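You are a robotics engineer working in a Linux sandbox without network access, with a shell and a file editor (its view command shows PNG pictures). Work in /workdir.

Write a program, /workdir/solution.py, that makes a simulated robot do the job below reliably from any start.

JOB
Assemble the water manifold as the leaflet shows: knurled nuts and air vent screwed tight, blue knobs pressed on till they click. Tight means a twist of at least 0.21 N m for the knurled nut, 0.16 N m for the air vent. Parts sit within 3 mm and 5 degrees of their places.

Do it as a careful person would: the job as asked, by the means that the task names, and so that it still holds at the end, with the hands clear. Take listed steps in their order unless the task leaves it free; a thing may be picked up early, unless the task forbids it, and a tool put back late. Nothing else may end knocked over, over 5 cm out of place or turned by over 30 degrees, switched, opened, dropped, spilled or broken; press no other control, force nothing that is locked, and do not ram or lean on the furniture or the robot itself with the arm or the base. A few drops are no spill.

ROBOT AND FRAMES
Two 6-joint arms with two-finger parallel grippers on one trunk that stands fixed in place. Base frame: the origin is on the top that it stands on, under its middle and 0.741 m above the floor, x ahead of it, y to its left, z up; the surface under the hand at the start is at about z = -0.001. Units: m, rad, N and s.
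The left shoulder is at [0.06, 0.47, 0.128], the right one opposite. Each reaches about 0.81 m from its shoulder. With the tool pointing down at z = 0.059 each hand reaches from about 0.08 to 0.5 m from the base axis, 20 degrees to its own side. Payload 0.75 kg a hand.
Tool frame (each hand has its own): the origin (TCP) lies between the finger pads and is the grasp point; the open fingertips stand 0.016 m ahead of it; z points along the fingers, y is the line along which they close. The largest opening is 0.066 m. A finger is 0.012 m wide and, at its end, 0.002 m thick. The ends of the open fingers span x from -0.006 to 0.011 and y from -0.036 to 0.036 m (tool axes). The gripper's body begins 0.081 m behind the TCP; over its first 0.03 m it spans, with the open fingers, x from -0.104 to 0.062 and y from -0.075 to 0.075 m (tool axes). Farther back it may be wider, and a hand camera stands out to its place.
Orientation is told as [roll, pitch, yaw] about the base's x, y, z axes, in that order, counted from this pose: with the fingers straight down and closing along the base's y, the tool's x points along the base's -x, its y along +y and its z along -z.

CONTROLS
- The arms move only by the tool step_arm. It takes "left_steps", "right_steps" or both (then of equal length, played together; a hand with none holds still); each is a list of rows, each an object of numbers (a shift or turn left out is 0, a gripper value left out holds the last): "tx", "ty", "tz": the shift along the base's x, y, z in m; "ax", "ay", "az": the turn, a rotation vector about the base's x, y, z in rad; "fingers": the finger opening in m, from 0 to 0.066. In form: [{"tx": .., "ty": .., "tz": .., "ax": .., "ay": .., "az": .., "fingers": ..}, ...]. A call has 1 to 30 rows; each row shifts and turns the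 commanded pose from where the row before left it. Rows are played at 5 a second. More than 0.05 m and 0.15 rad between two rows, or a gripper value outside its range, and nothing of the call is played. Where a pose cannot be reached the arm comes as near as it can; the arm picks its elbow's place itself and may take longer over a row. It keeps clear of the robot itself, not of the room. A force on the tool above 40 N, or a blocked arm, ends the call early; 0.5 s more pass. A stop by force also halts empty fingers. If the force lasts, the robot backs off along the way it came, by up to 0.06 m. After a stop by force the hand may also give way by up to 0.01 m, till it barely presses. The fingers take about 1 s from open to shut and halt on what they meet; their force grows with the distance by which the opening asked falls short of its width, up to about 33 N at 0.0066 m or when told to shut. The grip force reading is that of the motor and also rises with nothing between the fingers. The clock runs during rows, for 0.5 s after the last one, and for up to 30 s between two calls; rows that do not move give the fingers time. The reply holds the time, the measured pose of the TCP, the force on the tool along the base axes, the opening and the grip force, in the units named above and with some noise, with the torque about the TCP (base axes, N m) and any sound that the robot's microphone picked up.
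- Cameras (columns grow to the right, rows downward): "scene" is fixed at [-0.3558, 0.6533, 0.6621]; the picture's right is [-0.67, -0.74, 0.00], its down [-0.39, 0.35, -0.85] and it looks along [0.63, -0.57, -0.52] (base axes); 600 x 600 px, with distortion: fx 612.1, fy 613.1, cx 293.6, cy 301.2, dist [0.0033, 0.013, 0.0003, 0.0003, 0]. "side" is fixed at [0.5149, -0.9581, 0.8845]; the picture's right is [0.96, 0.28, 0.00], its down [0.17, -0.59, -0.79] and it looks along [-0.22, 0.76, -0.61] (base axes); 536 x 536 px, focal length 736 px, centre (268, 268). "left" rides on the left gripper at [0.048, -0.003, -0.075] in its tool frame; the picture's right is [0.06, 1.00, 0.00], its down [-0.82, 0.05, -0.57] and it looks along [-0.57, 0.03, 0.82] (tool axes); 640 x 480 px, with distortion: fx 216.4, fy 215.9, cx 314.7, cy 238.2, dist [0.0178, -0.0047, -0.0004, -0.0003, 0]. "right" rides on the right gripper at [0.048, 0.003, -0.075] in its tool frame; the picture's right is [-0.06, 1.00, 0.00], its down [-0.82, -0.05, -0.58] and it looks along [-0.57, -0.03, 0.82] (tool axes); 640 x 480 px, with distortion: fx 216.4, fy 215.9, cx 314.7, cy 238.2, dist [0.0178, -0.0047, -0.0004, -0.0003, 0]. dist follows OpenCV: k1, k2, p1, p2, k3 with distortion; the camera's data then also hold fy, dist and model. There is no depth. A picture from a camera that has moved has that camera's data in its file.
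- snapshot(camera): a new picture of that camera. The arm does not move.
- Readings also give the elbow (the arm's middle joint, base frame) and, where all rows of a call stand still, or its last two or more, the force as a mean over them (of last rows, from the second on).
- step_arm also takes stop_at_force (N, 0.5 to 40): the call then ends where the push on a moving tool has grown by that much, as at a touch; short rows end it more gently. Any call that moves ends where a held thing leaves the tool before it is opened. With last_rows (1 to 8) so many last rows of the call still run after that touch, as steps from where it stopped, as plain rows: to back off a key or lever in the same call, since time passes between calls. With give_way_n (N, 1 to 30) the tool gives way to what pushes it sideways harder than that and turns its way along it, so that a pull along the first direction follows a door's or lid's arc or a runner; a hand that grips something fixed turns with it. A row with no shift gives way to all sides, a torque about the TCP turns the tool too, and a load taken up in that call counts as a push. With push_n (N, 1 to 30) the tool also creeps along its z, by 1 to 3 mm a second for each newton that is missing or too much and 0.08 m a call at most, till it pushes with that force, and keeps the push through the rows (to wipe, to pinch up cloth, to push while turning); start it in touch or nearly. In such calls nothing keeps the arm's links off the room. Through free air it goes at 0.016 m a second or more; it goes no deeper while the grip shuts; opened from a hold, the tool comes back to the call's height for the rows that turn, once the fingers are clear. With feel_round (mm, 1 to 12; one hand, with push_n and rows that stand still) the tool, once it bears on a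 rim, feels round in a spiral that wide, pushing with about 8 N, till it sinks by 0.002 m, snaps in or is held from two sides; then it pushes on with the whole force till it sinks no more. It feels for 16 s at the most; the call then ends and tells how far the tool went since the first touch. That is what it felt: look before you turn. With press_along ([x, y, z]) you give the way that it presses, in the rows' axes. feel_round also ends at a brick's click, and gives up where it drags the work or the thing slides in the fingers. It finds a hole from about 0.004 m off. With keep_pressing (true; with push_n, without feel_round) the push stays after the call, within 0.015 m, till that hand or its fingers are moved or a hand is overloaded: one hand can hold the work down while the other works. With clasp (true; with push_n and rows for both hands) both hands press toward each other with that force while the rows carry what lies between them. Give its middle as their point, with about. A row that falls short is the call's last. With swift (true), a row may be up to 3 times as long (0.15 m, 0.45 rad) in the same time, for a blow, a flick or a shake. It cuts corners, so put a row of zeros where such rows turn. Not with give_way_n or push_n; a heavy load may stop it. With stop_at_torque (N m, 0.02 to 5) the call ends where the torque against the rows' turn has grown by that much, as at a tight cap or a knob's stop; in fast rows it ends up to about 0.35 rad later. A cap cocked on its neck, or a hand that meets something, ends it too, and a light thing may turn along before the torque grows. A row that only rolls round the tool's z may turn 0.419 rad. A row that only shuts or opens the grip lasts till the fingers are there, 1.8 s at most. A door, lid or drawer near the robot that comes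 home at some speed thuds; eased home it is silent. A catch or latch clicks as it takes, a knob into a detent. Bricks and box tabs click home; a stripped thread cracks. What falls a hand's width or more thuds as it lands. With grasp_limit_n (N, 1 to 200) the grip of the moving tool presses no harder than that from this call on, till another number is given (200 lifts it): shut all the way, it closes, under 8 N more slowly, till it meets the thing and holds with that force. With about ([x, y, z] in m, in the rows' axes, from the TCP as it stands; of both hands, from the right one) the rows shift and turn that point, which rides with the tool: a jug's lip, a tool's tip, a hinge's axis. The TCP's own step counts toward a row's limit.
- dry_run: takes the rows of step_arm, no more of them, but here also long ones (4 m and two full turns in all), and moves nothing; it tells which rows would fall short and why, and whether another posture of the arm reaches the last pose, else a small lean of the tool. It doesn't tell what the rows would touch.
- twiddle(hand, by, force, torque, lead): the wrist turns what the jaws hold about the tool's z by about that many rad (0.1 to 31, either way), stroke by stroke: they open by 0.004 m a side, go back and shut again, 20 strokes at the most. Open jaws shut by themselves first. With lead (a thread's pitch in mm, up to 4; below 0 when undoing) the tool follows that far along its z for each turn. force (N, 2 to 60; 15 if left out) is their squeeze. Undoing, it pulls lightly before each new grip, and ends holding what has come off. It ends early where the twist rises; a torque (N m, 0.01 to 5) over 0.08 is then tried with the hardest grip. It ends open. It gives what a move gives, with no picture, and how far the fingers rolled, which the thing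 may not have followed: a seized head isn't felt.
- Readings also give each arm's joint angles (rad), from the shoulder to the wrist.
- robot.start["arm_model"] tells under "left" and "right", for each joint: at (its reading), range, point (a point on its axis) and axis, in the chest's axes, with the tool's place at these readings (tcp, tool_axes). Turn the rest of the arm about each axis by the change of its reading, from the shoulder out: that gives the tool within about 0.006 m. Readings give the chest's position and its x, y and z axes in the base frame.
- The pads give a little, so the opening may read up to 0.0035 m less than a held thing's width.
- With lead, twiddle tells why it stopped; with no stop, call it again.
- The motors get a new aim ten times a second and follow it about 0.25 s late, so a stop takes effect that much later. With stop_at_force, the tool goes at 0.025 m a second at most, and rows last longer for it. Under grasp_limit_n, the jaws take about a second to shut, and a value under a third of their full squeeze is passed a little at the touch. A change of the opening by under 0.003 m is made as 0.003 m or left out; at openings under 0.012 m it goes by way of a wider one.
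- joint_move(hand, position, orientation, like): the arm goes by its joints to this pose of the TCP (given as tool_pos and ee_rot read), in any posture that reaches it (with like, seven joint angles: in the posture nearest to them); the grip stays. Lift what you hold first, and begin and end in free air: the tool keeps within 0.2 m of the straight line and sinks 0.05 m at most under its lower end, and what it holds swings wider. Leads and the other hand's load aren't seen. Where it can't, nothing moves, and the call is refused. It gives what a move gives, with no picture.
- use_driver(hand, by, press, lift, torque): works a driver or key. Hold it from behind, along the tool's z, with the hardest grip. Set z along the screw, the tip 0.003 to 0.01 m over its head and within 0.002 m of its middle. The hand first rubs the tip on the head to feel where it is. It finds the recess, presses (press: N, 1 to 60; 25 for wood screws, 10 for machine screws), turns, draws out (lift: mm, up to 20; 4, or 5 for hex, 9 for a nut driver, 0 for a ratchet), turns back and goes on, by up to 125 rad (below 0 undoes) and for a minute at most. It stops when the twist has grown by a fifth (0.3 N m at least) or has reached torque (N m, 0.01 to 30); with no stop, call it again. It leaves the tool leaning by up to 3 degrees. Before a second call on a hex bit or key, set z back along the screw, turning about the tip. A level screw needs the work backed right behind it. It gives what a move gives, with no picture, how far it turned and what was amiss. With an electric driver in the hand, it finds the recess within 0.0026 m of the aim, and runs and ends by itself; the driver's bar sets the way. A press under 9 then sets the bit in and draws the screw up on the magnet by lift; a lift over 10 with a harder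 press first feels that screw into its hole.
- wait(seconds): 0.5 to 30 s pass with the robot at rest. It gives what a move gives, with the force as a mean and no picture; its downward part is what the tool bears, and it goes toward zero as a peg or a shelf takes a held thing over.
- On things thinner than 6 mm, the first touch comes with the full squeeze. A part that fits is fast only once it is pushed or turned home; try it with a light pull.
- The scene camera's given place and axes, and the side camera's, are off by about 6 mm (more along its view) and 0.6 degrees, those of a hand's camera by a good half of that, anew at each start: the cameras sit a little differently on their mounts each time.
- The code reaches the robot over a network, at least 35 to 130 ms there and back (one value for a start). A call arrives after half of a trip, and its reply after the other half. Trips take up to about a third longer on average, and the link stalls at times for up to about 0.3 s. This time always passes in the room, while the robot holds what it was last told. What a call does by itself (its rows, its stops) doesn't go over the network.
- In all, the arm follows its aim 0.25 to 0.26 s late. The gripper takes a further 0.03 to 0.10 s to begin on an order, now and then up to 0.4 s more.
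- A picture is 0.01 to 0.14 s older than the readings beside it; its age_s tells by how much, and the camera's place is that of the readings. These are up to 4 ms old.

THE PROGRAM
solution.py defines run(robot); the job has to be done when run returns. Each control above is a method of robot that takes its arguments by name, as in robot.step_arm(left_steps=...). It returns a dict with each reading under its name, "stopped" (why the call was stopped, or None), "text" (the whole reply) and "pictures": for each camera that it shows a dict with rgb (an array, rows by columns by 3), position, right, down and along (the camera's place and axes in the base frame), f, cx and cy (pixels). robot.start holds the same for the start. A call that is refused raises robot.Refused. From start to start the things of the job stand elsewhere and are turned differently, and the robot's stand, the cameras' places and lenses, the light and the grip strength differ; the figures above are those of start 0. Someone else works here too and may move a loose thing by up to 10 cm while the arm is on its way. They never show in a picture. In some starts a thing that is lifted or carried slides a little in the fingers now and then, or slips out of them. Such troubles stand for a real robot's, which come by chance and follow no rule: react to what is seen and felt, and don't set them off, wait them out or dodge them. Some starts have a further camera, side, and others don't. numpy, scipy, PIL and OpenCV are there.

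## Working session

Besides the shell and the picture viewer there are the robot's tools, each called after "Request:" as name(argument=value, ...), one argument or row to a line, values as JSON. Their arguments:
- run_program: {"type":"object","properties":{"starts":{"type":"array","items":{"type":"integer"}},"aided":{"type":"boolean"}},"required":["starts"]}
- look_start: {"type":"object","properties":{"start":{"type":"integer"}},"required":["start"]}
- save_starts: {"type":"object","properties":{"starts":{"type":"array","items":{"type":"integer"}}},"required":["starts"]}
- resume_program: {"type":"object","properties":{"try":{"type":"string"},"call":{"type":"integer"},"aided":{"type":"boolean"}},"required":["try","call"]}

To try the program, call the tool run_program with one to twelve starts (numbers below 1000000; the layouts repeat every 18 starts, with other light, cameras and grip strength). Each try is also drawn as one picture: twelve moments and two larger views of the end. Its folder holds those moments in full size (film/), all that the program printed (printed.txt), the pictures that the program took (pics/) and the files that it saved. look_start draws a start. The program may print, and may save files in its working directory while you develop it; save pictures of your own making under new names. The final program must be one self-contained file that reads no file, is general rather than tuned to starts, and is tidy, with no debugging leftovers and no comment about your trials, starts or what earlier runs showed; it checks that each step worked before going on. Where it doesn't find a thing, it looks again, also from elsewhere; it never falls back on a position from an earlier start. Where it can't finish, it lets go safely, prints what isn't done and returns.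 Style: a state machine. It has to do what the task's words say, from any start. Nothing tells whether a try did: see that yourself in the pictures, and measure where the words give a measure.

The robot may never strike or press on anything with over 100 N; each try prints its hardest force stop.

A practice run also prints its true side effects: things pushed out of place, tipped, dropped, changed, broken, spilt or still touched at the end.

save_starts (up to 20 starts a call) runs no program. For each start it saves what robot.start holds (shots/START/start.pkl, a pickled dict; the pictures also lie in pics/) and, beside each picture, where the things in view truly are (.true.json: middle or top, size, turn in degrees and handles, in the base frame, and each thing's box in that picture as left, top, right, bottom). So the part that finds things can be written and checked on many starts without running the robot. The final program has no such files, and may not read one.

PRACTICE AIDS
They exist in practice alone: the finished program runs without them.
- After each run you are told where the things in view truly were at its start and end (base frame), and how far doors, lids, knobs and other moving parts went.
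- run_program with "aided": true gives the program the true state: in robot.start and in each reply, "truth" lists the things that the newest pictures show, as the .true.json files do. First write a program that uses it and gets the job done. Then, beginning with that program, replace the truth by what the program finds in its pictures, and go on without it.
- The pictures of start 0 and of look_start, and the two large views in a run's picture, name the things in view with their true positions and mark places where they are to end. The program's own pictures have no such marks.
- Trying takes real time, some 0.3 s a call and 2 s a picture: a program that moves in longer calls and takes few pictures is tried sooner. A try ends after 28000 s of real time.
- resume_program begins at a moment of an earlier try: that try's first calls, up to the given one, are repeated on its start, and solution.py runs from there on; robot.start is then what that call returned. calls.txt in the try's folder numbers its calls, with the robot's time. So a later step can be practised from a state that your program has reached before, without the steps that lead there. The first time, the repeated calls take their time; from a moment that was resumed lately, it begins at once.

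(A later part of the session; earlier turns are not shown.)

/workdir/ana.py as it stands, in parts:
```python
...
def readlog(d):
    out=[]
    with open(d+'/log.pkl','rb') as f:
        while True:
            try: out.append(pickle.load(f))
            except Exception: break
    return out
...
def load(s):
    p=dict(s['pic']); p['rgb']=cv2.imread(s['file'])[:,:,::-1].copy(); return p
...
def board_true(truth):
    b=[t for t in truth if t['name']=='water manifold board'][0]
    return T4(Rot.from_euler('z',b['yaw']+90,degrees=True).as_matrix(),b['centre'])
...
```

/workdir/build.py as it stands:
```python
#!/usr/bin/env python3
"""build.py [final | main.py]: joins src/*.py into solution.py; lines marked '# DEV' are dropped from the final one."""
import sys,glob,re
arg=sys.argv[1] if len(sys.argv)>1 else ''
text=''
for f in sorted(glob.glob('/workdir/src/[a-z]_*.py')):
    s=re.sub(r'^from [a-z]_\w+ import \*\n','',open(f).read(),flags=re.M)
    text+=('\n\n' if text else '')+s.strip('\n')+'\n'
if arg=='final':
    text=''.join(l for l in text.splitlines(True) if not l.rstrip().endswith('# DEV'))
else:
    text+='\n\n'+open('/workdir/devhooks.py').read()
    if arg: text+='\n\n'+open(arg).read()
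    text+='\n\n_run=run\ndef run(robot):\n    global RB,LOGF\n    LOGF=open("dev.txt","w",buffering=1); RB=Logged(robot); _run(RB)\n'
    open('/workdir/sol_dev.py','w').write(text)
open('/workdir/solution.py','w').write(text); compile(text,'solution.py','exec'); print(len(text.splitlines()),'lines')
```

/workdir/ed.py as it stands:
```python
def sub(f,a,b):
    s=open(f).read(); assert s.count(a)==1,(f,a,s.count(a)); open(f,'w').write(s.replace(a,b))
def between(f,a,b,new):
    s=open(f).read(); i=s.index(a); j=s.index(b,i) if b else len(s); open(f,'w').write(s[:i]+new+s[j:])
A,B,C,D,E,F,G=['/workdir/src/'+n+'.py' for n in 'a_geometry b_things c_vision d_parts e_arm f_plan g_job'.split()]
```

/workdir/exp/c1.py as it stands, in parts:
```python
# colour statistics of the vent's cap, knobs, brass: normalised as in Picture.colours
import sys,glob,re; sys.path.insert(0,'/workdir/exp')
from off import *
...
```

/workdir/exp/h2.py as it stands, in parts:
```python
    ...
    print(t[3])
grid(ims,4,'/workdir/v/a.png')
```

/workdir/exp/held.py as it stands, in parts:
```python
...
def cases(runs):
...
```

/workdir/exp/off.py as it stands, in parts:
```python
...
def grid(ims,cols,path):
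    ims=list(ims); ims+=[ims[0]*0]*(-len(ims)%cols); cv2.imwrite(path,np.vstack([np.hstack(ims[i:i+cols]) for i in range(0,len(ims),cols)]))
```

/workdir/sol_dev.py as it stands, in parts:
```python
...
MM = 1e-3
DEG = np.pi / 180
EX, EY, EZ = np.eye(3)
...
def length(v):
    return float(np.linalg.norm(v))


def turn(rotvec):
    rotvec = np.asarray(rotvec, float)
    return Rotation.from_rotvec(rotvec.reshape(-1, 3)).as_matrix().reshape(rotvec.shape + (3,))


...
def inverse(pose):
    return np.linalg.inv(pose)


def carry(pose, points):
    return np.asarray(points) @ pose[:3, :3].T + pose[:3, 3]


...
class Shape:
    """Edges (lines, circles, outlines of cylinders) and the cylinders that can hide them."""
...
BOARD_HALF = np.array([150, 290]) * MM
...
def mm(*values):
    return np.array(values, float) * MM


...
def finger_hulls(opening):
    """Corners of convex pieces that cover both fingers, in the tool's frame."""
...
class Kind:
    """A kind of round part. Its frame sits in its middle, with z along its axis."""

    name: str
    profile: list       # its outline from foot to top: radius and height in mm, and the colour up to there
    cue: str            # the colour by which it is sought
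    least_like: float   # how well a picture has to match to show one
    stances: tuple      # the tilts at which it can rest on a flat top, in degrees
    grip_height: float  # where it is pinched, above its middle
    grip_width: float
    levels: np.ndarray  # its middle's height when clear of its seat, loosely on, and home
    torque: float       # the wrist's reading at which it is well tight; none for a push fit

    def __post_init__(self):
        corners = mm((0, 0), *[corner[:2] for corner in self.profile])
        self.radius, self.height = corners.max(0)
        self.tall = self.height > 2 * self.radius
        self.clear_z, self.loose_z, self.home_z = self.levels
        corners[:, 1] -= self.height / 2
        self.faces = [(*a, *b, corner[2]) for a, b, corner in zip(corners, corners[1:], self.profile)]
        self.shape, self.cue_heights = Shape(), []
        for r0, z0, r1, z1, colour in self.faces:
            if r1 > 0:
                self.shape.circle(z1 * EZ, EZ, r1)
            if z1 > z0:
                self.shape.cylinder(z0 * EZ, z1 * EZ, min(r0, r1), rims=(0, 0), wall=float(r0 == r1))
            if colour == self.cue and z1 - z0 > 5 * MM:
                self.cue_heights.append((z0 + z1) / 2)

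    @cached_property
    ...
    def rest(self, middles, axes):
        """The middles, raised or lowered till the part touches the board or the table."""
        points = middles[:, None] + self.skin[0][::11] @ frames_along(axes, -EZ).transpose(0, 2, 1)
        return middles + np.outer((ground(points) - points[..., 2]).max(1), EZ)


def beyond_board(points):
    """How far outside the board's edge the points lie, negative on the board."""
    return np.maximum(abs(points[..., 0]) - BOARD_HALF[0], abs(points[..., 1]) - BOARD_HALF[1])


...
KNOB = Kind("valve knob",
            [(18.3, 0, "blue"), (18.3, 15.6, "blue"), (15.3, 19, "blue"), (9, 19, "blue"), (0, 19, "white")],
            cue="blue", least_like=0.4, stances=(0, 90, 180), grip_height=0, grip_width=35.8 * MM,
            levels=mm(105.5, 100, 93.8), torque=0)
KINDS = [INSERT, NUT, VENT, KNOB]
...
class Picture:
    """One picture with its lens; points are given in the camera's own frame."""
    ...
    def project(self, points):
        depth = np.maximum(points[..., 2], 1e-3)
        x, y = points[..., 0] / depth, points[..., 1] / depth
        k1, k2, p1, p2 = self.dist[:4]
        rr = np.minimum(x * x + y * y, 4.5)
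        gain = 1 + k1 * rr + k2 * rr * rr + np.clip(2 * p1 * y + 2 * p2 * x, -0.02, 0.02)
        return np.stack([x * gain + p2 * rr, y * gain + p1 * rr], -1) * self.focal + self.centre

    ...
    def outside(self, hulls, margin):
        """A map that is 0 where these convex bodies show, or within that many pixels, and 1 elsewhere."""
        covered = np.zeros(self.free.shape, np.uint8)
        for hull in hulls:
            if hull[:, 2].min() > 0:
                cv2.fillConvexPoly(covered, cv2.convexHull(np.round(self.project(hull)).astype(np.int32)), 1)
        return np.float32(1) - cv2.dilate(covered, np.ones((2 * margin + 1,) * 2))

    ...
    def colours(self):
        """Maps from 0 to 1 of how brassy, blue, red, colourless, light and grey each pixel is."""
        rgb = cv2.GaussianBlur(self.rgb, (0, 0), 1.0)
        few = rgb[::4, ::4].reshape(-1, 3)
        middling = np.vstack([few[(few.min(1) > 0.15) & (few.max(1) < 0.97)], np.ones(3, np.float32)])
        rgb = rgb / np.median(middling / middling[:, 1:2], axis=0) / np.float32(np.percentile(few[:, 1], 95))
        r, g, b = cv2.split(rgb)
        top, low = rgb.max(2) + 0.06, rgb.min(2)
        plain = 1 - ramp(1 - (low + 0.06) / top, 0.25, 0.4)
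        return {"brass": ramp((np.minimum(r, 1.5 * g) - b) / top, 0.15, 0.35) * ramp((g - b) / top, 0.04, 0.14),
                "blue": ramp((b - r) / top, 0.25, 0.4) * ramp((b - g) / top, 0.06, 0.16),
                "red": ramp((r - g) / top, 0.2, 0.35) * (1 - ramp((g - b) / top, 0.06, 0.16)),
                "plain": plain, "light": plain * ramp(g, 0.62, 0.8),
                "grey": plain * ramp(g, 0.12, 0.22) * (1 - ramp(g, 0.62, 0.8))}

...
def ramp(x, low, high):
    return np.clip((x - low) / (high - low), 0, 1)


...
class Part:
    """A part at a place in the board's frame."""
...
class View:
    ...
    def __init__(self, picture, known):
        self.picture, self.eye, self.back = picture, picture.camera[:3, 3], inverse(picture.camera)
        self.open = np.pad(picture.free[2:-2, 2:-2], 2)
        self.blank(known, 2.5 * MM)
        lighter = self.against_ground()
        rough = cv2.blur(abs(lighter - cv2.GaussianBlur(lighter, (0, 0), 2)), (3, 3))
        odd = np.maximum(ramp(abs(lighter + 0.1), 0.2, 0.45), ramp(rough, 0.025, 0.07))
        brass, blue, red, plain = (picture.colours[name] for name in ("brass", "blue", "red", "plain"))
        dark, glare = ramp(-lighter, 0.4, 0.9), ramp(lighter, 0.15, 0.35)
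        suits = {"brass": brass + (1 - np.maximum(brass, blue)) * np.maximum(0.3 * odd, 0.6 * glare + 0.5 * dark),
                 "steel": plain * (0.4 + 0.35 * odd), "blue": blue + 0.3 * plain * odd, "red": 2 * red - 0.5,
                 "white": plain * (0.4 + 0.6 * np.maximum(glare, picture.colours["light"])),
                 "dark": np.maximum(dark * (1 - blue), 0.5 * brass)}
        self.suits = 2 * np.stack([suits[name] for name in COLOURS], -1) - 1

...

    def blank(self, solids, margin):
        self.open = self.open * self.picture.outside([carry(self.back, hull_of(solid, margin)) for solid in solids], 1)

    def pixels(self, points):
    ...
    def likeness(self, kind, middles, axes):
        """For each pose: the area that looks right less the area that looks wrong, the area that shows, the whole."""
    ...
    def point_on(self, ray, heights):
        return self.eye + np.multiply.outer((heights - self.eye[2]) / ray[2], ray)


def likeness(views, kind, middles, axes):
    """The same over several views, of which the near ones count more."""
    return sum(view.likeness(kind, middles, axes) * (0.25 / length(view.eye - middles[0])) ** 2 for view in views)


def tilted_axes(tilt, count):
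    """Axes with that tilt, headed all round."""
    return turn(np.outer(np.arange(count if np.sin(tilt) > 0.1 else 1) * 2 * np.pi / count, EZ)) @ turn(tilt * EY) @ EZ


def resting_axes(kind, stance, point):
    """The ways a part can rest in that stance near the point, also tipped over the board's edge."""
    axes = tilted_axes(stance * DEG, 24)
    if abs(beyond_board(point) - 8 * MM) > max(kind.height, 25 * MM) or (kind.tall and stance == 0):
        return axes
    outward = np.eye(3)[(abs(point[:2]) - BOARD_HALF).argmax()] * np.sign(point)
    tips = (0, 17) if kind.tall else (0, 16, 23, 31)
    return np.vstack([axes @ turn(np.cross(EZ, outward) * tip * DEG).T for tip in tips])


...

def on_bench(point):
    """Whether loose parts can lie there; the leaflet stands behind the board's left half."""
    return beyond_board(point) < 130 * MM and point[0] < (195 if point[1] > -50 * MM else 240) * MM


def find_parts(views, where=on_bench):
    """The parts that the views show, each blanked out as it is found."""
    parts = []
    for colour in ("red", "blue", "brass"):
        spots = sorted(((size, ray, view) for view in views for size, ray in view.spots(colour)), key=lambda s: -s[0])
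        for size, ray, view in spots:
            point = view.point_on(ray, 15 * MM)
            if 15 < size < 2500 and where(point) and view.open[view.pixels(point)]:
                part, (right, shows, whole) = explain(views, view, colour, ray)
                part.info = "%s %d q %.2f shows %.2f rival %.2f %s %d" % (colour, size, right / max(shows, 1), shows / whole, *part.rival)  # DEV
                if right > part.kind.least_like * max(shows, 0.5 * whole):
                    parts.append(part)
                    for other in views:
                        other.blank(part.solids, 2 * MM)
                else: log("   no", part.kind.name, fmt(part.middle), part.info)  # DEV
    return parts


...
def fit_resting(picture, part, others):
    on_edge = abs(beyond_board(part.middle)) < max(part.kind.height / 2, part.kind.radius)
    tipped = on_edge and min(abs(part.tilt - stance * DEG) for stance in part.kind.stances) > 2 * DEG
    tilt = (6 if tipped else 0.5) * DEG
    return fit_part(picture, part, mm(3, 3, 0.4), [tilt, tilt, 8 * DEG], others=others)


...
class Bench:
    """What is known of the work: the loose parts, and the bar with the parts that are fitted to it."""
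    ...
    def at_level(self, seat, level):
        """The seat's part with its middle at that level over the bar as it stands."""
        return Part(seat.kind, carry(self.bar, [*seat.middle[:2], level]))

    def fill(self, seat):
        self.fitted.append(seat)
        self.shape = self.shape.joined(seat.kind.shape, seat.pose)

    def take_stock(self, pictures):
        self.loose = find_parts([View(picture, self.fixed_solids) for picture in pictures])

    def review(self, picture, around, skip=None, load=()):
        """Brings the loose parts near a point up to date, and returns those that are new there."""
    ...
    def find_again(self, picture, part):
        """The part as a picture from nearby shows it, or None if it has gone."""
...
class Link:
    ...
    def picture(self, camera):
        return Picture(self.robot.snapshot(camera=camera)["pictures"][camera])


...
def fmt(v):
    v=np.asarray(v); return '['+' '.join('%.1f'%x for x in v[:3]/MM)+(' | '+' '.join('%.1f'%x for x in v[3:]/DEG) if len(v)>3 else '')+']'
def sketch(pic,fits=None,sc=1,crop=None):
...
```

```bash
cd /workdir && cat > exp/mk.py <<'E'
# caches hover / check / survey cases of runs in exp/cases.pkl
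import sys,glob,re,pickle,os; sys.path.insert(0,'/workdir/exp')
from off import *
out=pickle.load(open('exp/cases.pkl','rb')) if os.path.exists('exp/cases.pkl') else []
have={c['run'] for c in out}
for d in sorted(sum([glob.glob('runs/'+a+'*') for a in sys.argv[1:]],[])):
    if d[5:] in have: continue
    notes={n:data for n,name,tag,data in ana.readlog(d) if name=='note' and tag=='cam'}
    start,shots=ana.shots(d); tags={}; state=None; group=0; prior=kind=None
    if not start.get('truth'): continue
    if os.path.exists(d+'/dev.txt'):
      for l in open(d+'/dev.txt'):
        w=l.split()
        if len(w)<3 or not w[0].isdigit(): continue
        n=int(w[0])
        if w[1]=='==': state=w[2]; group=n
        if w[1] in('move','instead'):
            m=re.search(r'(move|instead) \w (.{6}) \[(.*?)\] t(\d+)',l); kind=[k.name for k in KINDS if k.name[-6:]==m.group(2)][0]; prior=np.array(m.group(3).split(),float)*MM
        if w[1].startswith('again'): tags[n]=('hover',kind,prior,n)
        if w[1]=='CHECK': tags[n]=('check',w[2]+' '+w[3],None,n)
        if w[1]=='see' and state=='SURVEY': tags[n]=('survey',None,None,group)
    B=ana.board_true(start['truth'])
    for s in shots:
        n=s['n']
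        if d[5:8]=='016' and n in notes: tags[n]=('survey',None,None,0)
        if n in notes and n in tags and s['truth']:
            side,cam,mount=notes[n][:3]
            out.append(dict(run=d[5:],n=n,tag=tags[n][0],kind=tags[n][1],prior=tags[n][2],group=tags[n][3],cam=cam,mount=mount,bar=notes[n][3] if len(notes[n])>3 else np.eye(4),pic=s['pic'],file=s['file'],opening=s['state'][side+'_width'],
              truth=[(t['name'],carry(inverse(B),t['centre']),t.get('tilt') or 0,t.get('yaw')) for t in s['truth'] if t['name'] in [k.name for k in KINDS]]))
pickle.dump(out,open('exp/cases.pkl','wb'))
from collections import Counter; print(Counter((c['tag'],c['kind']) for c in out))
E
cat > exp/cs.py <<'E'
import sys,pickle,time; sys.path.insert(0,'/workdir/exp')
from off import *
sol_dev.QUIET='-v' not in sys.argv
CASES=pickle.load(open('/workdir/exp/cases.pkl','rb')); K={k.name:k for k in KINDS}
def pic(c):
    p=Picture(ana.load(c)); p.camera=c['cam']; p.fits=[]; p.bar=c['bar']
    p.free=p.outside([carry(inverse(c['mount']),h) for h in finger_hulls(c['opening'])],3); return p
def bench(c,T=None,skip=None):
    b=Bench(); b.bar=c['bar']; T=T or c['truth']
    there=lambda s:any(t[0]==s.kind.name and length(t[1]-b.at_level(s,s.kind.home_z).middle)<.012 for t in T)
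    top=max([KINDS.index(s.kind) for s in b.seats if there(s)]+[KINDS.index(K[c['kind']]) if c['kind'] else 0])
    for s in b.seats:
        if (there(s) or KINDS.index(s.kind)<top) and not(skip is not None and s.kind is K[c['kind']] and length((s.middle-skip)[:2])<.02): b.fill(s)
    return b
def crop(p,point,text,r=50,sc=3):
    u,v=np.clip(p.project(carry(inverse(p.camera),point)).astype(int),r,[640-r,480-r]); im=sketch(p,None,sc,(u-r,v-r,u+r,v+r)); cv2.putText(im,text,(3,15),0,.5,(0,255,255)); return im
E
cat > exp/b1.py <<'E'
# hover benchmark
from cs import *
ims=[]; R={}; t0=time.time()
for c in CASES:
    name='%s:%d'%(c['run'].replace('_start','_'),c['n'])
    if c['tag']!='hover' or [a for a in sys.argv[1:] if a[0]!='-' and a not in name and a not in c['kind']]: continue
    kind=K[c['kind']]; T=[t for t in c['truth'] if t[0]==kind.name and length(t[1]-c['prior'])<.02]
    if not T: continue
    t=T[0]; p=pic(c); b=bench(c); prior=Part(kind,c['prior']+mm(5,-5,0)); b.loose=[prior]
    got=b.find_again(p,prior)
    err=length(got.middle-t[1])/MM if got else 99; dt=abs(got.tilt/DEG-t[2]) if got else 99
    false=[q for q in b.loose if min(length(q.middle-u[1])+(u[0]!=q.kind.name) for u in c['truth'])>.015]
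    R.setdefault(kind.name,[]).append((err,dt))
    if err>3 or dt>6 or false:
        print(name,kind.name[-4:],fmt(t[1]),t[2],'->',got and (fmt(got.middle-t[1]),round(got.tilt/DEG)),[(q.kind.name,fmt(q.middle),q.info) for q in false])
        p.fits=p.fits[-1:]; ims.append(crop(p,false[0].middle if false else t[1],name))
for k,v in R.items(): print(k,len(v),np.percentile(v,[50,90,100],axis=0).T.round(1).tolist())
print('secs',round(time.time()-t0))
if ims: grid(ims[:20],5,'/workdir/v/a.png')
E
export OMP_NUM_THREADS=1; python3 exp/mk.py 016 018 021 022 && python3 exp/b1.py | cut -c1-190
```

```text
Counter({('survey', None): 424, ('hover', 'valve insert'): 106, ('hover', 'knurled nut'): 103, ('check', 'valve insert'): 82, ('check', 'knurled nut'): 67, ('hover', 'valve knob'): 67, ('check', 'valve knob'): 44, ('check', 'air vent'): 24, ('hover', 'air vent'): 14})
018_18:112 sert [-16.1 115.3 9.0] 104 -> ('[0.5 -1.2 0.1]', 104) [('knurled nut', '[-45.7 67.5 8.0]', 'brass 221 q 0.41 shows 0.88 rival 0.91 knurled nut 90')]
018_18:140 sert [-16.1 115.3 9.0] 104 -> ('[0.4 -1.1 0.2]', 104) [('knurled nut', '[-47.2 67.1 8.0]', 'brass 184 q 0.41 shows 0.87 rival 0.87 valve insert 0')]
018_18:169 sert [-16.1 115.3 9.0] 104 -> ('[0.4 -0.7 0.2]', 104) [('knurled nut', '[-46.8 67.7 8.0]', 'brass 223 q 0.41 shows 0.87 rival 0.87 knurled nut 90')]
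018_18:197 sert [-16.1 115.3 9.0] 104 -> ('[0.2 -1.1 0.1]', 104) [('valve insert', '[-36.1 88.0 23.0]', 'brass 176 q 0.41 shows 0.98 rival 0.77 valve insert 104')]
018_18:199 sert [-16.1 115.3 9.0] 104 -> ('[0.4 -0.7 0.3]', 104) [('valve knob', '[57.5 7.2 18.3]', 'blue 360 q 0.96 shows 0.32 rival 0.93 valve knob 0'), ('knurled nut', '[-46.3 67.0 8.0]',
018_18:229 sert [-16.0 114.3 9.0] 104 -> ('[-0.6 -0.0 0.0]', 104) [('valve insert', '[-34.8 86.8 23.0]', 'brass 125 q 0.41 shows 1.00 rival 0.68 valve insert 104')]
018_18:250 sert [-0.6 11.0 9.0] 104 -> ('[-0.9 0.0 -0.2]', 104) [('knurled nut', '[-50.3 -78.9 15.7]', 'brass 235 q 0.59 shows 0.63 rival 0.89 knurled nut 180')]
018_18:256 sert [-0.6 11.0 9.0] 104 -> ('[-0.2 0.3 -0.3]', 104) [('knurled nut', '[-47.1 -67.6 15.7]', 'brass 231 q 0.62 shows 0.70 rival 0.64 valve insert 104')]
018_23:225  nut [49.0 127.0 8.0] 0 -> ('[-0.5 0.6 -0.2]', 0) [('knurled nut', '[-46.5 84.4 15.7]', 'brass 159 q 0.40 shows 0.71 rival 0.82 knurled nut 180')]
018_29:172  nut [155.3 247.3 5.0] 26 -> ('[1.9 0.4 -0.3]', 18) []
018_29:195  nut [154.8 -67.7 6.0] 30 -> ('[1.0 -1.5 0.1]', 21) [('valve insert', '[201.7 -205.1 0.9]', 'brass 264 q 0.54 shows 0.98 rival 0.67 valve insert 0')]
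021_38:540 knob [19.7 90.9 9.0] 0 -> None []
021_40:393  nut [27.1 -51.3 8.0] 0 -> ('[0.2 1.0 -0.3]', 0) [('knurled nut', '[-43.2 -85.5 15.7]', 'brass 21 q 0.50 shows 0.65 rival 0.92 knurled nut 180')]
021_40:547 knob [52.3 135.0 10.0] 0 -> ('[-1.1 0.6 -0.5]', 1) [('knurled nut', '[-45.2 90.6 15.7]', 'brass 100 q 0.49 shows 0.74 rival 0.99 knurled nut 180')]
021_40:601 knob [-157.8 -195.9 8.0] 21 -> ('[0.6 -0.2 -0.3]', 22) [('valve insert', '[-89.7 -112.8 8.9]', 'brass 327 q 0.40 shows 0.85 rival 0.89 valve insert 0')]
021_41:265  nut [126.0 119.0 8.0] 0 -> ('[-0.2 1.1 -0.1]', 0) [('valve knob', '[101.1 33.7 18.3]', 'blue 293 q 0.93 shows 0.28 rival 0.89 valve knob 180')]
022_1:182  nut [144.4 251.5 8.0] 0 -> ('[-3.2 1.4 -0.6]', 0) []
022_1:344 vent [-5.8 -167.4 15.0] 90 -> ('[4.0 2.4 -0.0]', 90) []
022_1:407 knob [53.1 -90.5 9.0] 0 -> ('[0.5 1.4 0.8]', 0) [('knurled nut', '[-42.1 -130.8 8.0]', 'brass 24 q 0.39 shows 0.94 rival 0.80 knurled nut 90')]
022_10:30 sert [-204.2 134.9 1.0] 104 -> ('[-2.8 -1.2 0.1]', 104) []
022_10:439 knob [-158.5 -120.9 7.0] 19 -> ('[0.7 0.2 0.3]', 21) [('knurled nut', '[-81.2 -136.7 15.7]', 'brass 815 q 0.77 shows 0.93 rival 0.74 knurled nut 0'), ('valve insert', '[-87.5 -100
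022_10:497 knob [10.3 -108.7 10.0] 0 -> ('[36.7 28.3 -0.5]', 0) []
022_10:602 knob [48.8 -80.7 10.0] 0 -> None []
022_10:624 knob [48.8 -80.7 10.0] 0 -> ('[-0.4 0.8 -0.2]', 0) [('knurled nut', '[-48.2 -132.4 8.0]', 'brass 40 q 0.38 shows 0.85 rival 0.98 knurled nut 90')]
022_11:29 sert [-162.6 80.9 14.0] 0 -> ('[-13.5 -0.4 -13.1]', 104) [('valve insert', '[-176.1 80.5 0.9]', 'brass 74 q 0.40 shows 1.00 rival 0.90 valve insert 0')]
022_11:31 sert [-162.6 80.9 14.0] 0 -> ('[-12.4 -0.2 -13.1]', 104) [('valve insert', '[-175.0 80.7 0.9]', 'brass 75 q 0.46 shows 1.00 rival 0.76 valve insert 0')]
022_11:109 sert [5.9 -61.1 22.0] 0 -> ('[-0.2 0.4 0.9]', 1) [('valve insert', '[-27.4 -108.7 23.0]', 'brass 63 q 0.43 shows 1.00 rival 0.55 valve insert 104')]
022_11:205  nut [155.8 -67.7 6.0] 30 -> ('[-0.5 -1.5 0.6]', 26) [('valve insert', '[202.0 -207.5 0.9]', 'brass 343 q 0.60 shows 1.00 rival 0.60 valve insert 0')]
022_11:599 vent [194.4 -210.4 7.0] 90 -> None [('valve insert', '[201.3 -202.7 0.9]', 'brass 247 q 0.59 shows 1.00 rival 0.96 knurled nut 180'), ('valve insert', '[210.7 -226.6 0.9]', 'brass
022_13:336 vent [117.0 -253.0 15.0] 90 -> ('[-2.2 -2.1 1.6]', 82) [('valve insert', '[152.9 -411.7 0.9]', 'brass 23 q 0.26 shows 0.36 rival 0.67 valve insert 0')]
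022_13:455 knob [27.0 125.0 10.0] 0 -> ('[1.2 0.3 -0.4]', 0) [('knurled nut', '[-46.4 87.5 15.7]', 'brass 336 q 0.55 shows 0.72 rival 0.75 knurled nut 180')]
022_13:458 knob [27.0 125.0 10.0] 0 -> ('[1.3 0.2 -0.6]', 0) [('knurled nut', '[-64.7 89.1 15.7]', 'brass 1272 q 0.82 shows 0.96 rival 0.80 knurled nut 0')]
022_13:461 knob [27.0 125.0 10.0] 0 -> ('[1.4 -0.1 -0.4]', 0) [('knurled nut', '[-47.3 94.5 15.7]', 'brass 28 q 0.49 shows 0.62 rival 0.99 knurled nut 180')]
022_41:192  nut [50.0 127.0 8.0] 0 -> ('[-0.6 0.9 -0.1]', 0) [('knurled nut', '[-44.7 69.8 8.0]', 'brass 85 q 0.45 shows 0.89 rival 0.98 knurled nut 90')]
022_41:243  nut [125.0 120.0 8.0] 0 -> ('[-0.7 0.6 -0.2]', 0) [('valve knob', '[100.2 33.6 18.3]', 'blue 358 q 0.84 shows 0.34 rival 0.98 valve knob 0')]
022_41:338 vent [84.0 -246.0 26.0] 0 -> None [('valve insert', '[87.3 -225.7 8.9]', 'brass 219 q 0.24 shows 1.00 rival 0.93 valve insert 0')]
022_6:159  nut [160.5 239.5 5.0] 19 -> ('[-69.6 -34.2 3.0]', 0) []
022_6:162  nut [160.5 239.5 5.0] 19 -> ('[0.0 -0.2 -0.1]', 160) []
022_6:168  nut [160.5 239.5 5.0] 19 -> ('[-0.1 -0.1 -0.3]', 160) []
022_6:187  nut [160.5 239.5 5.0] 19 -> ('[-0.4 -0.8 -0.3]', 160) []
022_6:421  nut [6.9 -2.2 8.0] 0 -> ('[0.1 -0.0 -0.3]', 0) [('valve insert', '[-35.5 -105.4 23.0]', 'brass 68 q 0.40 shows 0.90 rival 0.65 valve insert 104')]
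022_6:583 knob [33.5 -101.2 9.0] 0 -> ('[-0.5 0.4 0.6]', 0) [('valve insert', '[-28.2 -107.0 23.0]', 'brass 20 q 0.37 shows 0.71 rival 0.83 valve insert 104')]
022_6:628 knob [-210.0 -54.7 1.0] 0 -> ('[-1.2 0.3 0.6]', 1) [('valve insert', '[-95.6 -110.8 8.9]', 'brass 65 q 0.29 shows 0.71 rival 0.81 valve insert 0')]
022_8:291  nut [38.1 70.4 8.0] 0 -> ('[0.8 1.6 -0.1]', 0) [('knurled nut', '[-41.5 63.0 8.0]', 'brass 268 q 0.51 shows 0.86 rival 0.70 knurled nut 0')]
022_8:452 vent [4.0 -235.1 15.0] 90 -> None [('valve insert', '[8.9 -237.2 8.9]', 'brass 225 q 0.47 shows 1.00 rival 0.79 valve insert 0'), ('valve insert', '[6.2 -216.4 8.9]', 'brass 67 q 0
022_8:474 vent [4.0 -235.1 15.0] 90 -> ('[1.8 0.8 3.3]', 107) []
022_8:545 knob [50.8 126.7 9.0] 0 -> ('[-0.5 0.4 0.8]', 0) [('knurled nut', '[-43.9 84.5 15.7]', 'brass 334 q 0.62 shows 0.74 rival 0.82 knurled nut 180')]
022_9:28 sert [-148.4 258.4 23.0] 0 -> ('[2.7 1.4 -0.2]', 0) []
022_9:372 vent [141.4 -264.4 15.0] 90 -> ('[-1.8 -0.1 1.6]', 82) []
valve insert 106 [[1.0, 2.4, 18.8], [0.3, 0.6, 104.0]]
knurled nut 102 [[1.1, 2.1, 77.6], [0.1, 0.8, 141.4]]
air vent 14 [[2.2, 99.0, 99.0], [0.5, 99.0, 99.0]]
valve knob 65 [[1.2, 2.1, 99.0], [0.5, 1.5, 99.0]]
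secs 50
```

View /workdir/v/a.png

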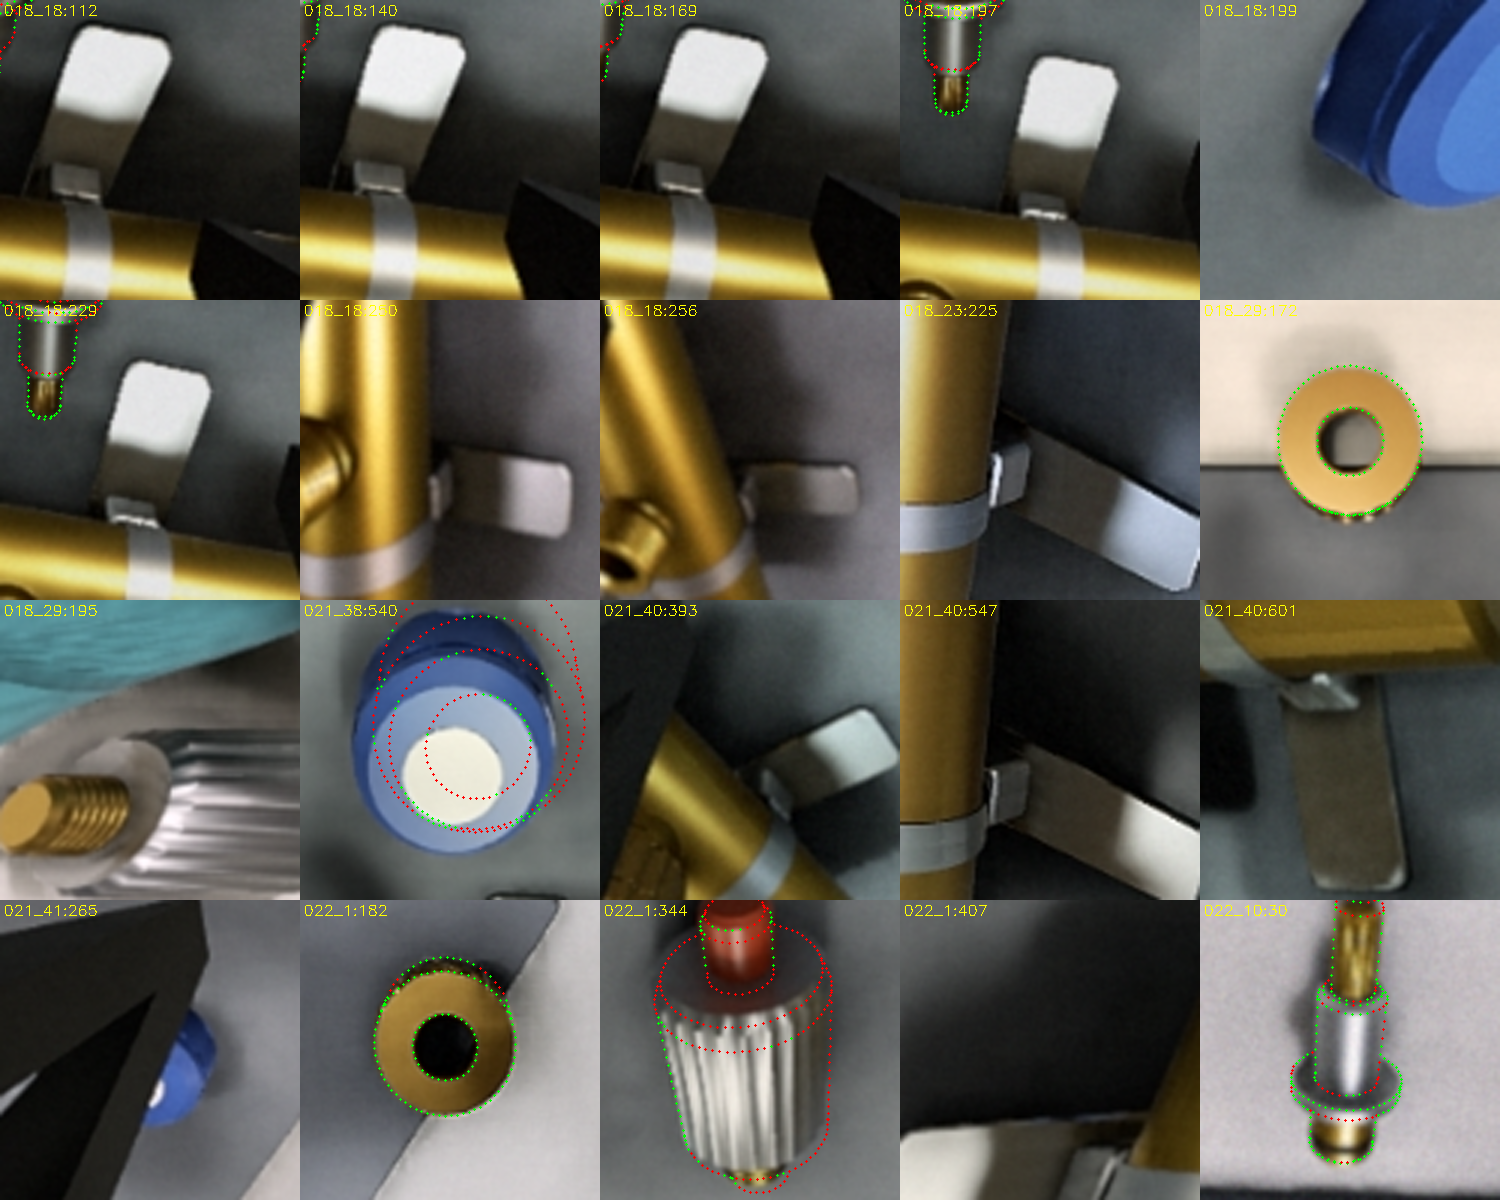

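```bash
cd /workdir && cp -r src src_bak_022 && python3 - <<'E'
from ed import *
sub(C,'''        return {"brass": ramp((np.minimum(r, 1.5 * g) - b) / top, 0.15, 0.35) * ramp((g - b) / top, 0.04, 0.14),
''','''        yellowish = ramp((g - b) / np.maximum(r - b, 0.01), 0.3, 0.42)
        return {"brass": ramp((np.minimum(r, 1.5 * g) - b) / top, 0.15, 0.35) * yellowish,
''')
sub(C,'''ramp((r - g) / top, 0.2, 0.35) * (1 - ramp((g - b) / top, 0.06, 0.16)),''','''ramp((r - g) / top, 0.2, 0.35) * (1 - yellowish),''')
sub(B,'''    cue: str            # the colour by which it is sought
''','')
sub(B,'''        self.shape, self.cue_heights = Shape(), []
''','''        self.shape, self.bands = Shape(), {}
''')
sub(B,'''            if colour == self.cue and z1 - z0 > 5 * MM:
                self.cue_heights.append((z0 + z1) / 2)
''','''            if z1 - z0 > 5 * MM:
                self.bands.setdefault(colour, []).append((z0 + z1) / 2)
''')
s=open(B).read()
import re
s=re.sub(r'cue="\w+", ','',s); open(B,'w').write(s)
sub(D,'''        self.open = np.pad(picture.free[2:-2, 2:-2], 2)
''','''        self.open, self.known = np.pad(picture.free[2:-2, 2:-2], 2), []
''')
sub(D,'''    def blank(self, solids, margin):
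''','''    def blank(self, solids, margin):
        self.known = self.known + solids
''')
sub(D,'''"blue": blue + 0.3 * plain * odd, "red": 2 * red - 0.5,
''','''"red": 2 * red - 0.5,
                 "blue": blue + (1 - np.maximum(brass, blue)) * np.maximum(0.3 * odd, 0.6 * glare),
''')
between(D,'def resting_axes','def on_bench','''def settled(kind, middles, axes):
    """The poses let down on the ground; over the board's edge a part tips till it lies lowest."""
    point = middles.mean(0)
    can_tip = abs(beyond_board(point)) < 35 * MM and not (kind.tall and axes[0, 2] > 0.9)
    edge = np.cross(EZ, np.eye(3)[(abs(point[:2]) - BOARD_HALF).argmax()] * np.sign(point))
    tips = np.arange(0, 34 if can_tip else 1, 3) * DEG
    poses = np.array([(kind.rest(middles, axes @ tip.T), axes @ tip.T) for tip in turn(np.outer(tips, edge))])
    lowest = (poses[:, 0, :, 2] + MM * tips[:, None]).argmin(0)
    return poses[lowest, :, np.arange(len(axes))].swapaxes(0, 1)


def climb(views, kind, middles, axes):
    """The part in the resting pose near the given ones whose colours suit best."""
    random = np.random.default_rng(0)
    for spread in (6, 3, 1.5, 0.7, 0):
        best = np.argsort(-likeness(views, kind, *settled(kind, middles, axes))[0])[np.arange(60) % min(len(axes), 4)]
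        steps = random.normal(0, spread, (60, 3)) * (np.arange(60) >= 4)[:, None]
        middles, axes = middles[best] + steps * MM, np.einsum("nij,nj->ni", turn(steps * EZ * 2 * DEG), axes[best])
    return Part(kind, *settled(kind, middles[:1], axes[:1])[:, 0])


class Sighting:
    """A supposed part, fitted to the edges of the view that shows it best, and how well it suits the views."""

    def __init__(self, views, part):
        shows = [likeness([view], part.kind, part.middle[None], part.axis[None])[1, 0] for view in views]
        view = views[np.argmax(shows)]
        self.part, self.edges = fit_resting(view.picture, part, view.known)
        self.area, shows, whole = likeness(views, part.kind, part.middle[None], part.axis[None])[:, 0]
        self.colours = self.area / max(shows, 0.5 * whole)
        self.shown = shows / whole  # DEV


def sightings(views, view, colour, ray):
    """The parts that could explain a patch of colour: each kind that has the colour, in each stance and heading."""
    point = view.point_on(ray, 10 * MM)
    views = [other for other in views if other is view or other.likeness(KNOB, point[None], EZ[None])[1] > 0]
    for kind in (kind for kind in KINDS if colour in kind.bands):
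        for headed in (tilted_axes(stance * DEG, 24) for stance in kind.stances):
            for axes in np.array_split(headed, min(len(headed), 4)):
                axes, heights = map(np.array, zip(*product(axes, kind.bands[colour])))
                middles, to_band = np.tile(point, (len(axes), 1)), heights[:, None] * axes
                for _ in range(2):
                    middles = view.point_on(ray, (kind.rest(middles, axes) + to_band)[:, 2]) - to_band
                yield Sighting(views, climb(views, kind, middles, axes))


''')
between(D,'''                part, (right, shows, whole) = explain''','''    return parts
''','''                found = list(sightings(views, view, colour, ray))
                best = judge(found, size, colour)
                if best:
                    parts.append(best.part)
                    for other in views:
                        other.blank(best.part.solids, 2 * MM)
''')
E
cat > exp/b2.py <<'E'
# collects sightings with truth labels (oracle judge)
from cs import *
ROWS=[]
def judge(found,size,colour):
    rows=[]
    for s in found:
        T=[t for t in TR if t[0]==s.part.kind.name]; t=min(T,key=lambda t:length(t[1]-s.part.middle),default=None)
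        ok=t is not None and length(t[1]-s.part.middle)<.006 and abs(t[2]-s.part.tilt/DEG)<15
        rows.append(dict(kind=s.part.kind.name,tilt=s.part.tilt/DEG,mid=s.part.middle,axis=s.part.axis,edges=s.edges,area=s.area,q=s.colours,shown=s.shown,ok=ok,err=t and length(t[1]-s.part.middle)))
    ROWS.append((NAME,TAG,size,colour,rows))
    good=[s for s,r in zip(found,rows) if r['ok']]
    return max(good,key=lambda s:s.area) if good else None
sol_dev.judge=judge
part=int(sys.argv[1]); groups={}
for c in CASES:
    if c['tag']!='check': groups.setdefault((c['run'],c['tag'],c['group']),[]).append(c)
t0=time.time(); seen={}
for k,(key,cs) in enumerate(groups.items()):
    seen[key[:2]]=seen.get(key[:2],0)+1
    if k%2!=part or key[1]=='survey' and seen[key[:2]]>3: continue
    c=cs[-1]; NAME='%s:%d'%(c['run'].replace('_start','_'),c['n']); TAG=c['tag']; TR=sum([x['truth'] for x in cs],[]); b=bench(c,TR)
    if TAG=='hover': b.review(pic(c),c['prior'])
    else: b.take_stock([pic(x) for x in cs])
pickle.dump(ROWS,open('exp/rows%d.pkl'%part,'wb')); print(len(ROWS),time.time()-t0)
E
python3 build.py; export OMP_NUM_THREADS=1; (timeout 570 python3 exp/b2.py 0 &  timeout 570 python3 exp/b2.py 1; wait) 2>&1 | tail
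```

```text
1886 lines
675 174.76732206344604
652 177.39939999580383
```

```bash
cd /workdir && cat > exp/b3.py <<'E'
import pickle,numpy as np
R=pickle.load(open('exp/rows0.pkl','rb'))+pickle.load(open('exp/rows1.pkl','rb'))
P=lambda v,p=(0,2,10,50,90,98,100):np.percentile(v,p).round(2).tolist() if len(v) else None
for tag in('hover','survey'):
  for k in('valve insert','knurled nut','air vent','valve knob'):
    tr=[];fa=[]
    for name,t,size,col,rows in R:
        if t!=tag: continue
        good=[r for r in rows if r['ok']]; b=max(good or rows,key=lambda r:r['area'])
        if b['kind']==k and (good or b['q']>.1): (tr if good else fa).append((b['q'],b['edges']))
    tr=np.array(tr); fa=np.array(fa).reshape(-1,2)
    print(tag,k,len(tr),'q',P(tr[:,0]),'e',P(tr[:,1])); print('     false',len(fa),'q',P(fa[:,0]),'e',P(fa[:,1]))
def pick(rows,w,pen):
    top=max(max(r['area'] for r in rows),1)
    odd=lambda r:pen*(r['kind'] in('knurled nut','valve knob') and r['tilt']>50)
    return max(rows,key=lambda r:r['area']/top+w*r['edges']-odd(r))
for w in(0,.5,1,2,4):
    print(w,[sum(not pick(rows,w,pen)['ok'] for *_,rows in R if any(r['ok'] and r['shown']>.5 for r in rows)) for pen in(0,.1,.2,.3,.5)])
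for name,t,size,col,rows in R:
    good=[r for r in rows if r['ok'] and r['shown']>.5]; b=pick(rows,1,.2)
    f=lambda r:'%s t%d %s a%d q%.2f e%.2f sh%.2f'%(r['kind'][-4:],r['tilt'],(r['mid']*1e3).round(),r['area'],r['q'],r['edges'],r['shown'])
    if good and not b['ok']: print(name,t,col,int(size),f(b),'|',f(pick(good,1,0)))
E
python3 exp/b3.py | cut -c1-200 | head -70
```

```text
hover valve insert 133 q [0.37, 0.38, 0.41, 0.47, 0.65, 0.71, 0.72] e [0.35, 0.44, 0.52, 0.64, 0.74, 0.77, 0.85]
     false 0 q None e None
hover knurled nut 193 q [0.13, 0.21, 0.5, 0.93, 0.98, 0.99, 0.99] e [0.26, 0.62, 0.75, 0.85, 0.92, 0.95, 0.97]
     false 6 q [0.31, 0.32, 0.34, 0.53, 0.78, 0.85, 0.86] e [0.01, 0.01, 0.02, 0.13, 0.15, 0.16, 0.16]
hover air vent 14 q [0.47, 0.47, 0.48, 0.51, 0.55, 0.55, 0.55] e [0.32, 0.33, 0.37, 0.42, 0.64, 0.68, 0.69]
     false 32 q [0.12, 0.12, 0.16, 0.38, 0.47, 0.51, 0.52] e [0.03, 0.04, 0.08, 0.13, 0.23, 0.26, 0.28]
hover valve knob 199 q [0.09, 0.22, 0.45, 0.88, 0.97, 0.99, 0.99] e [0.47, 0.57, 0.64, 0.78, 0.89, 0.91, 0.97]
     false 16 q [0.17, 0.17, 0.18, 0.23, 0.32, 0.65, 0.79] e [0.1, 0.11, 0.11, 0.21, 0.48, 0.84, 0.9]
survey valve insert 117 q [0.25, 0.3, 0.35, 0.43, 0.63, 0.69, 0.71] e [0.47, 0.51, 0.61, 0.7, 0.77, 0.8, 0.82]
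     false 3 q [0.12, 0.12, 0.13, 0.15, 0.31, 0.34, 0.35] e [0.2, 0.2, 0.21, 0.24, 0.49, 0.54, 0.56]
survey knurled nut 142 q [0.22, 0.3, 0.53, 0.79, 0.88, 0.93, 0.95] e [0.64, 0.74, 0.78, 0.89, 0.93, 0.94, 0.95]
     false 10 q [0.19, 0.2, 0.26, 0.32, 0.37, 0.38, 0.38] e [0.1, 0.13, 0.23, 0.28, 0.35, 0.35, 0.35]
survey air vent 42 q [0.32, 0.32, 0.36, 0.43, 0.51, 0.54, 0.56] e [0.31, 0.31, 0.37, 0.49, 0.62, 0.68, 0.7]
     false 9 q [0.12, 0.13, 0.16, 0.3, 0.32, 0.33, 0.33] e [0.05, 0.05, 0.05, 0.23, 0.27, 0.27, 0.27]
survey valve knob 179 q [0.0, 0.46, 0.7, 0.88, 0.95, 0.97, 0.98] e [0.0, 0.65, 0.7, 0.82, 0.9, 0.93, 0.95]
     false 138 q [0.1, 0.1, 0.13, 0.23, 0.35, 0.4, 0.44] e [0.04, 0.06, 0.09, 0.2, 0.27, 0.33, 0.4]
0 [17, 15, 18, 19, 20]
0.5 [7, 7, 8, 8, 11]
1 [4, 4, 5, 5, 5]
2 [3, 0, 1, 1, 1]
4 [19, 13, 9, 3, 1]
018_18:112 hover brass 337 vent t90 [-24. 113.  15.] a1776 q0.46 e0.15 sh0.98 | sert t104 [-16. 114.   9.] a1155 q0.69 e0.40 sh1.00
022_6:225 hover brass 850  nut t0 [-198.  120.    0.] a2043 q0.69 e0.26 sh1.00 |  nut t90 [-203.  124.    8.] a2377 q0.73 e0.26 sh1.00
018_18:87 hover brass 315 vent t90 [-34. 121.  15.] a672 q0.38 e0.20 sh0.92 | sert t104 [-16. 113.   9.] a542 q0.67 e0.35 sh1.00
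018_18:199 hover brass 337 vent t90 [-28. 112.  15.] a1670 q0.46 e0.20 sh0.97 | sert t104 [-16. 115.   9.] a1119 q0.70 e0.45 sh1.00
022_10:30 hover brass 113 vent t89 [-152.  186.   15.] a443 q0.31 e0.24 sh0.79 | sert t0 [-137.  193.   23.] a286 q0.57 e0.56 sh0.54
```

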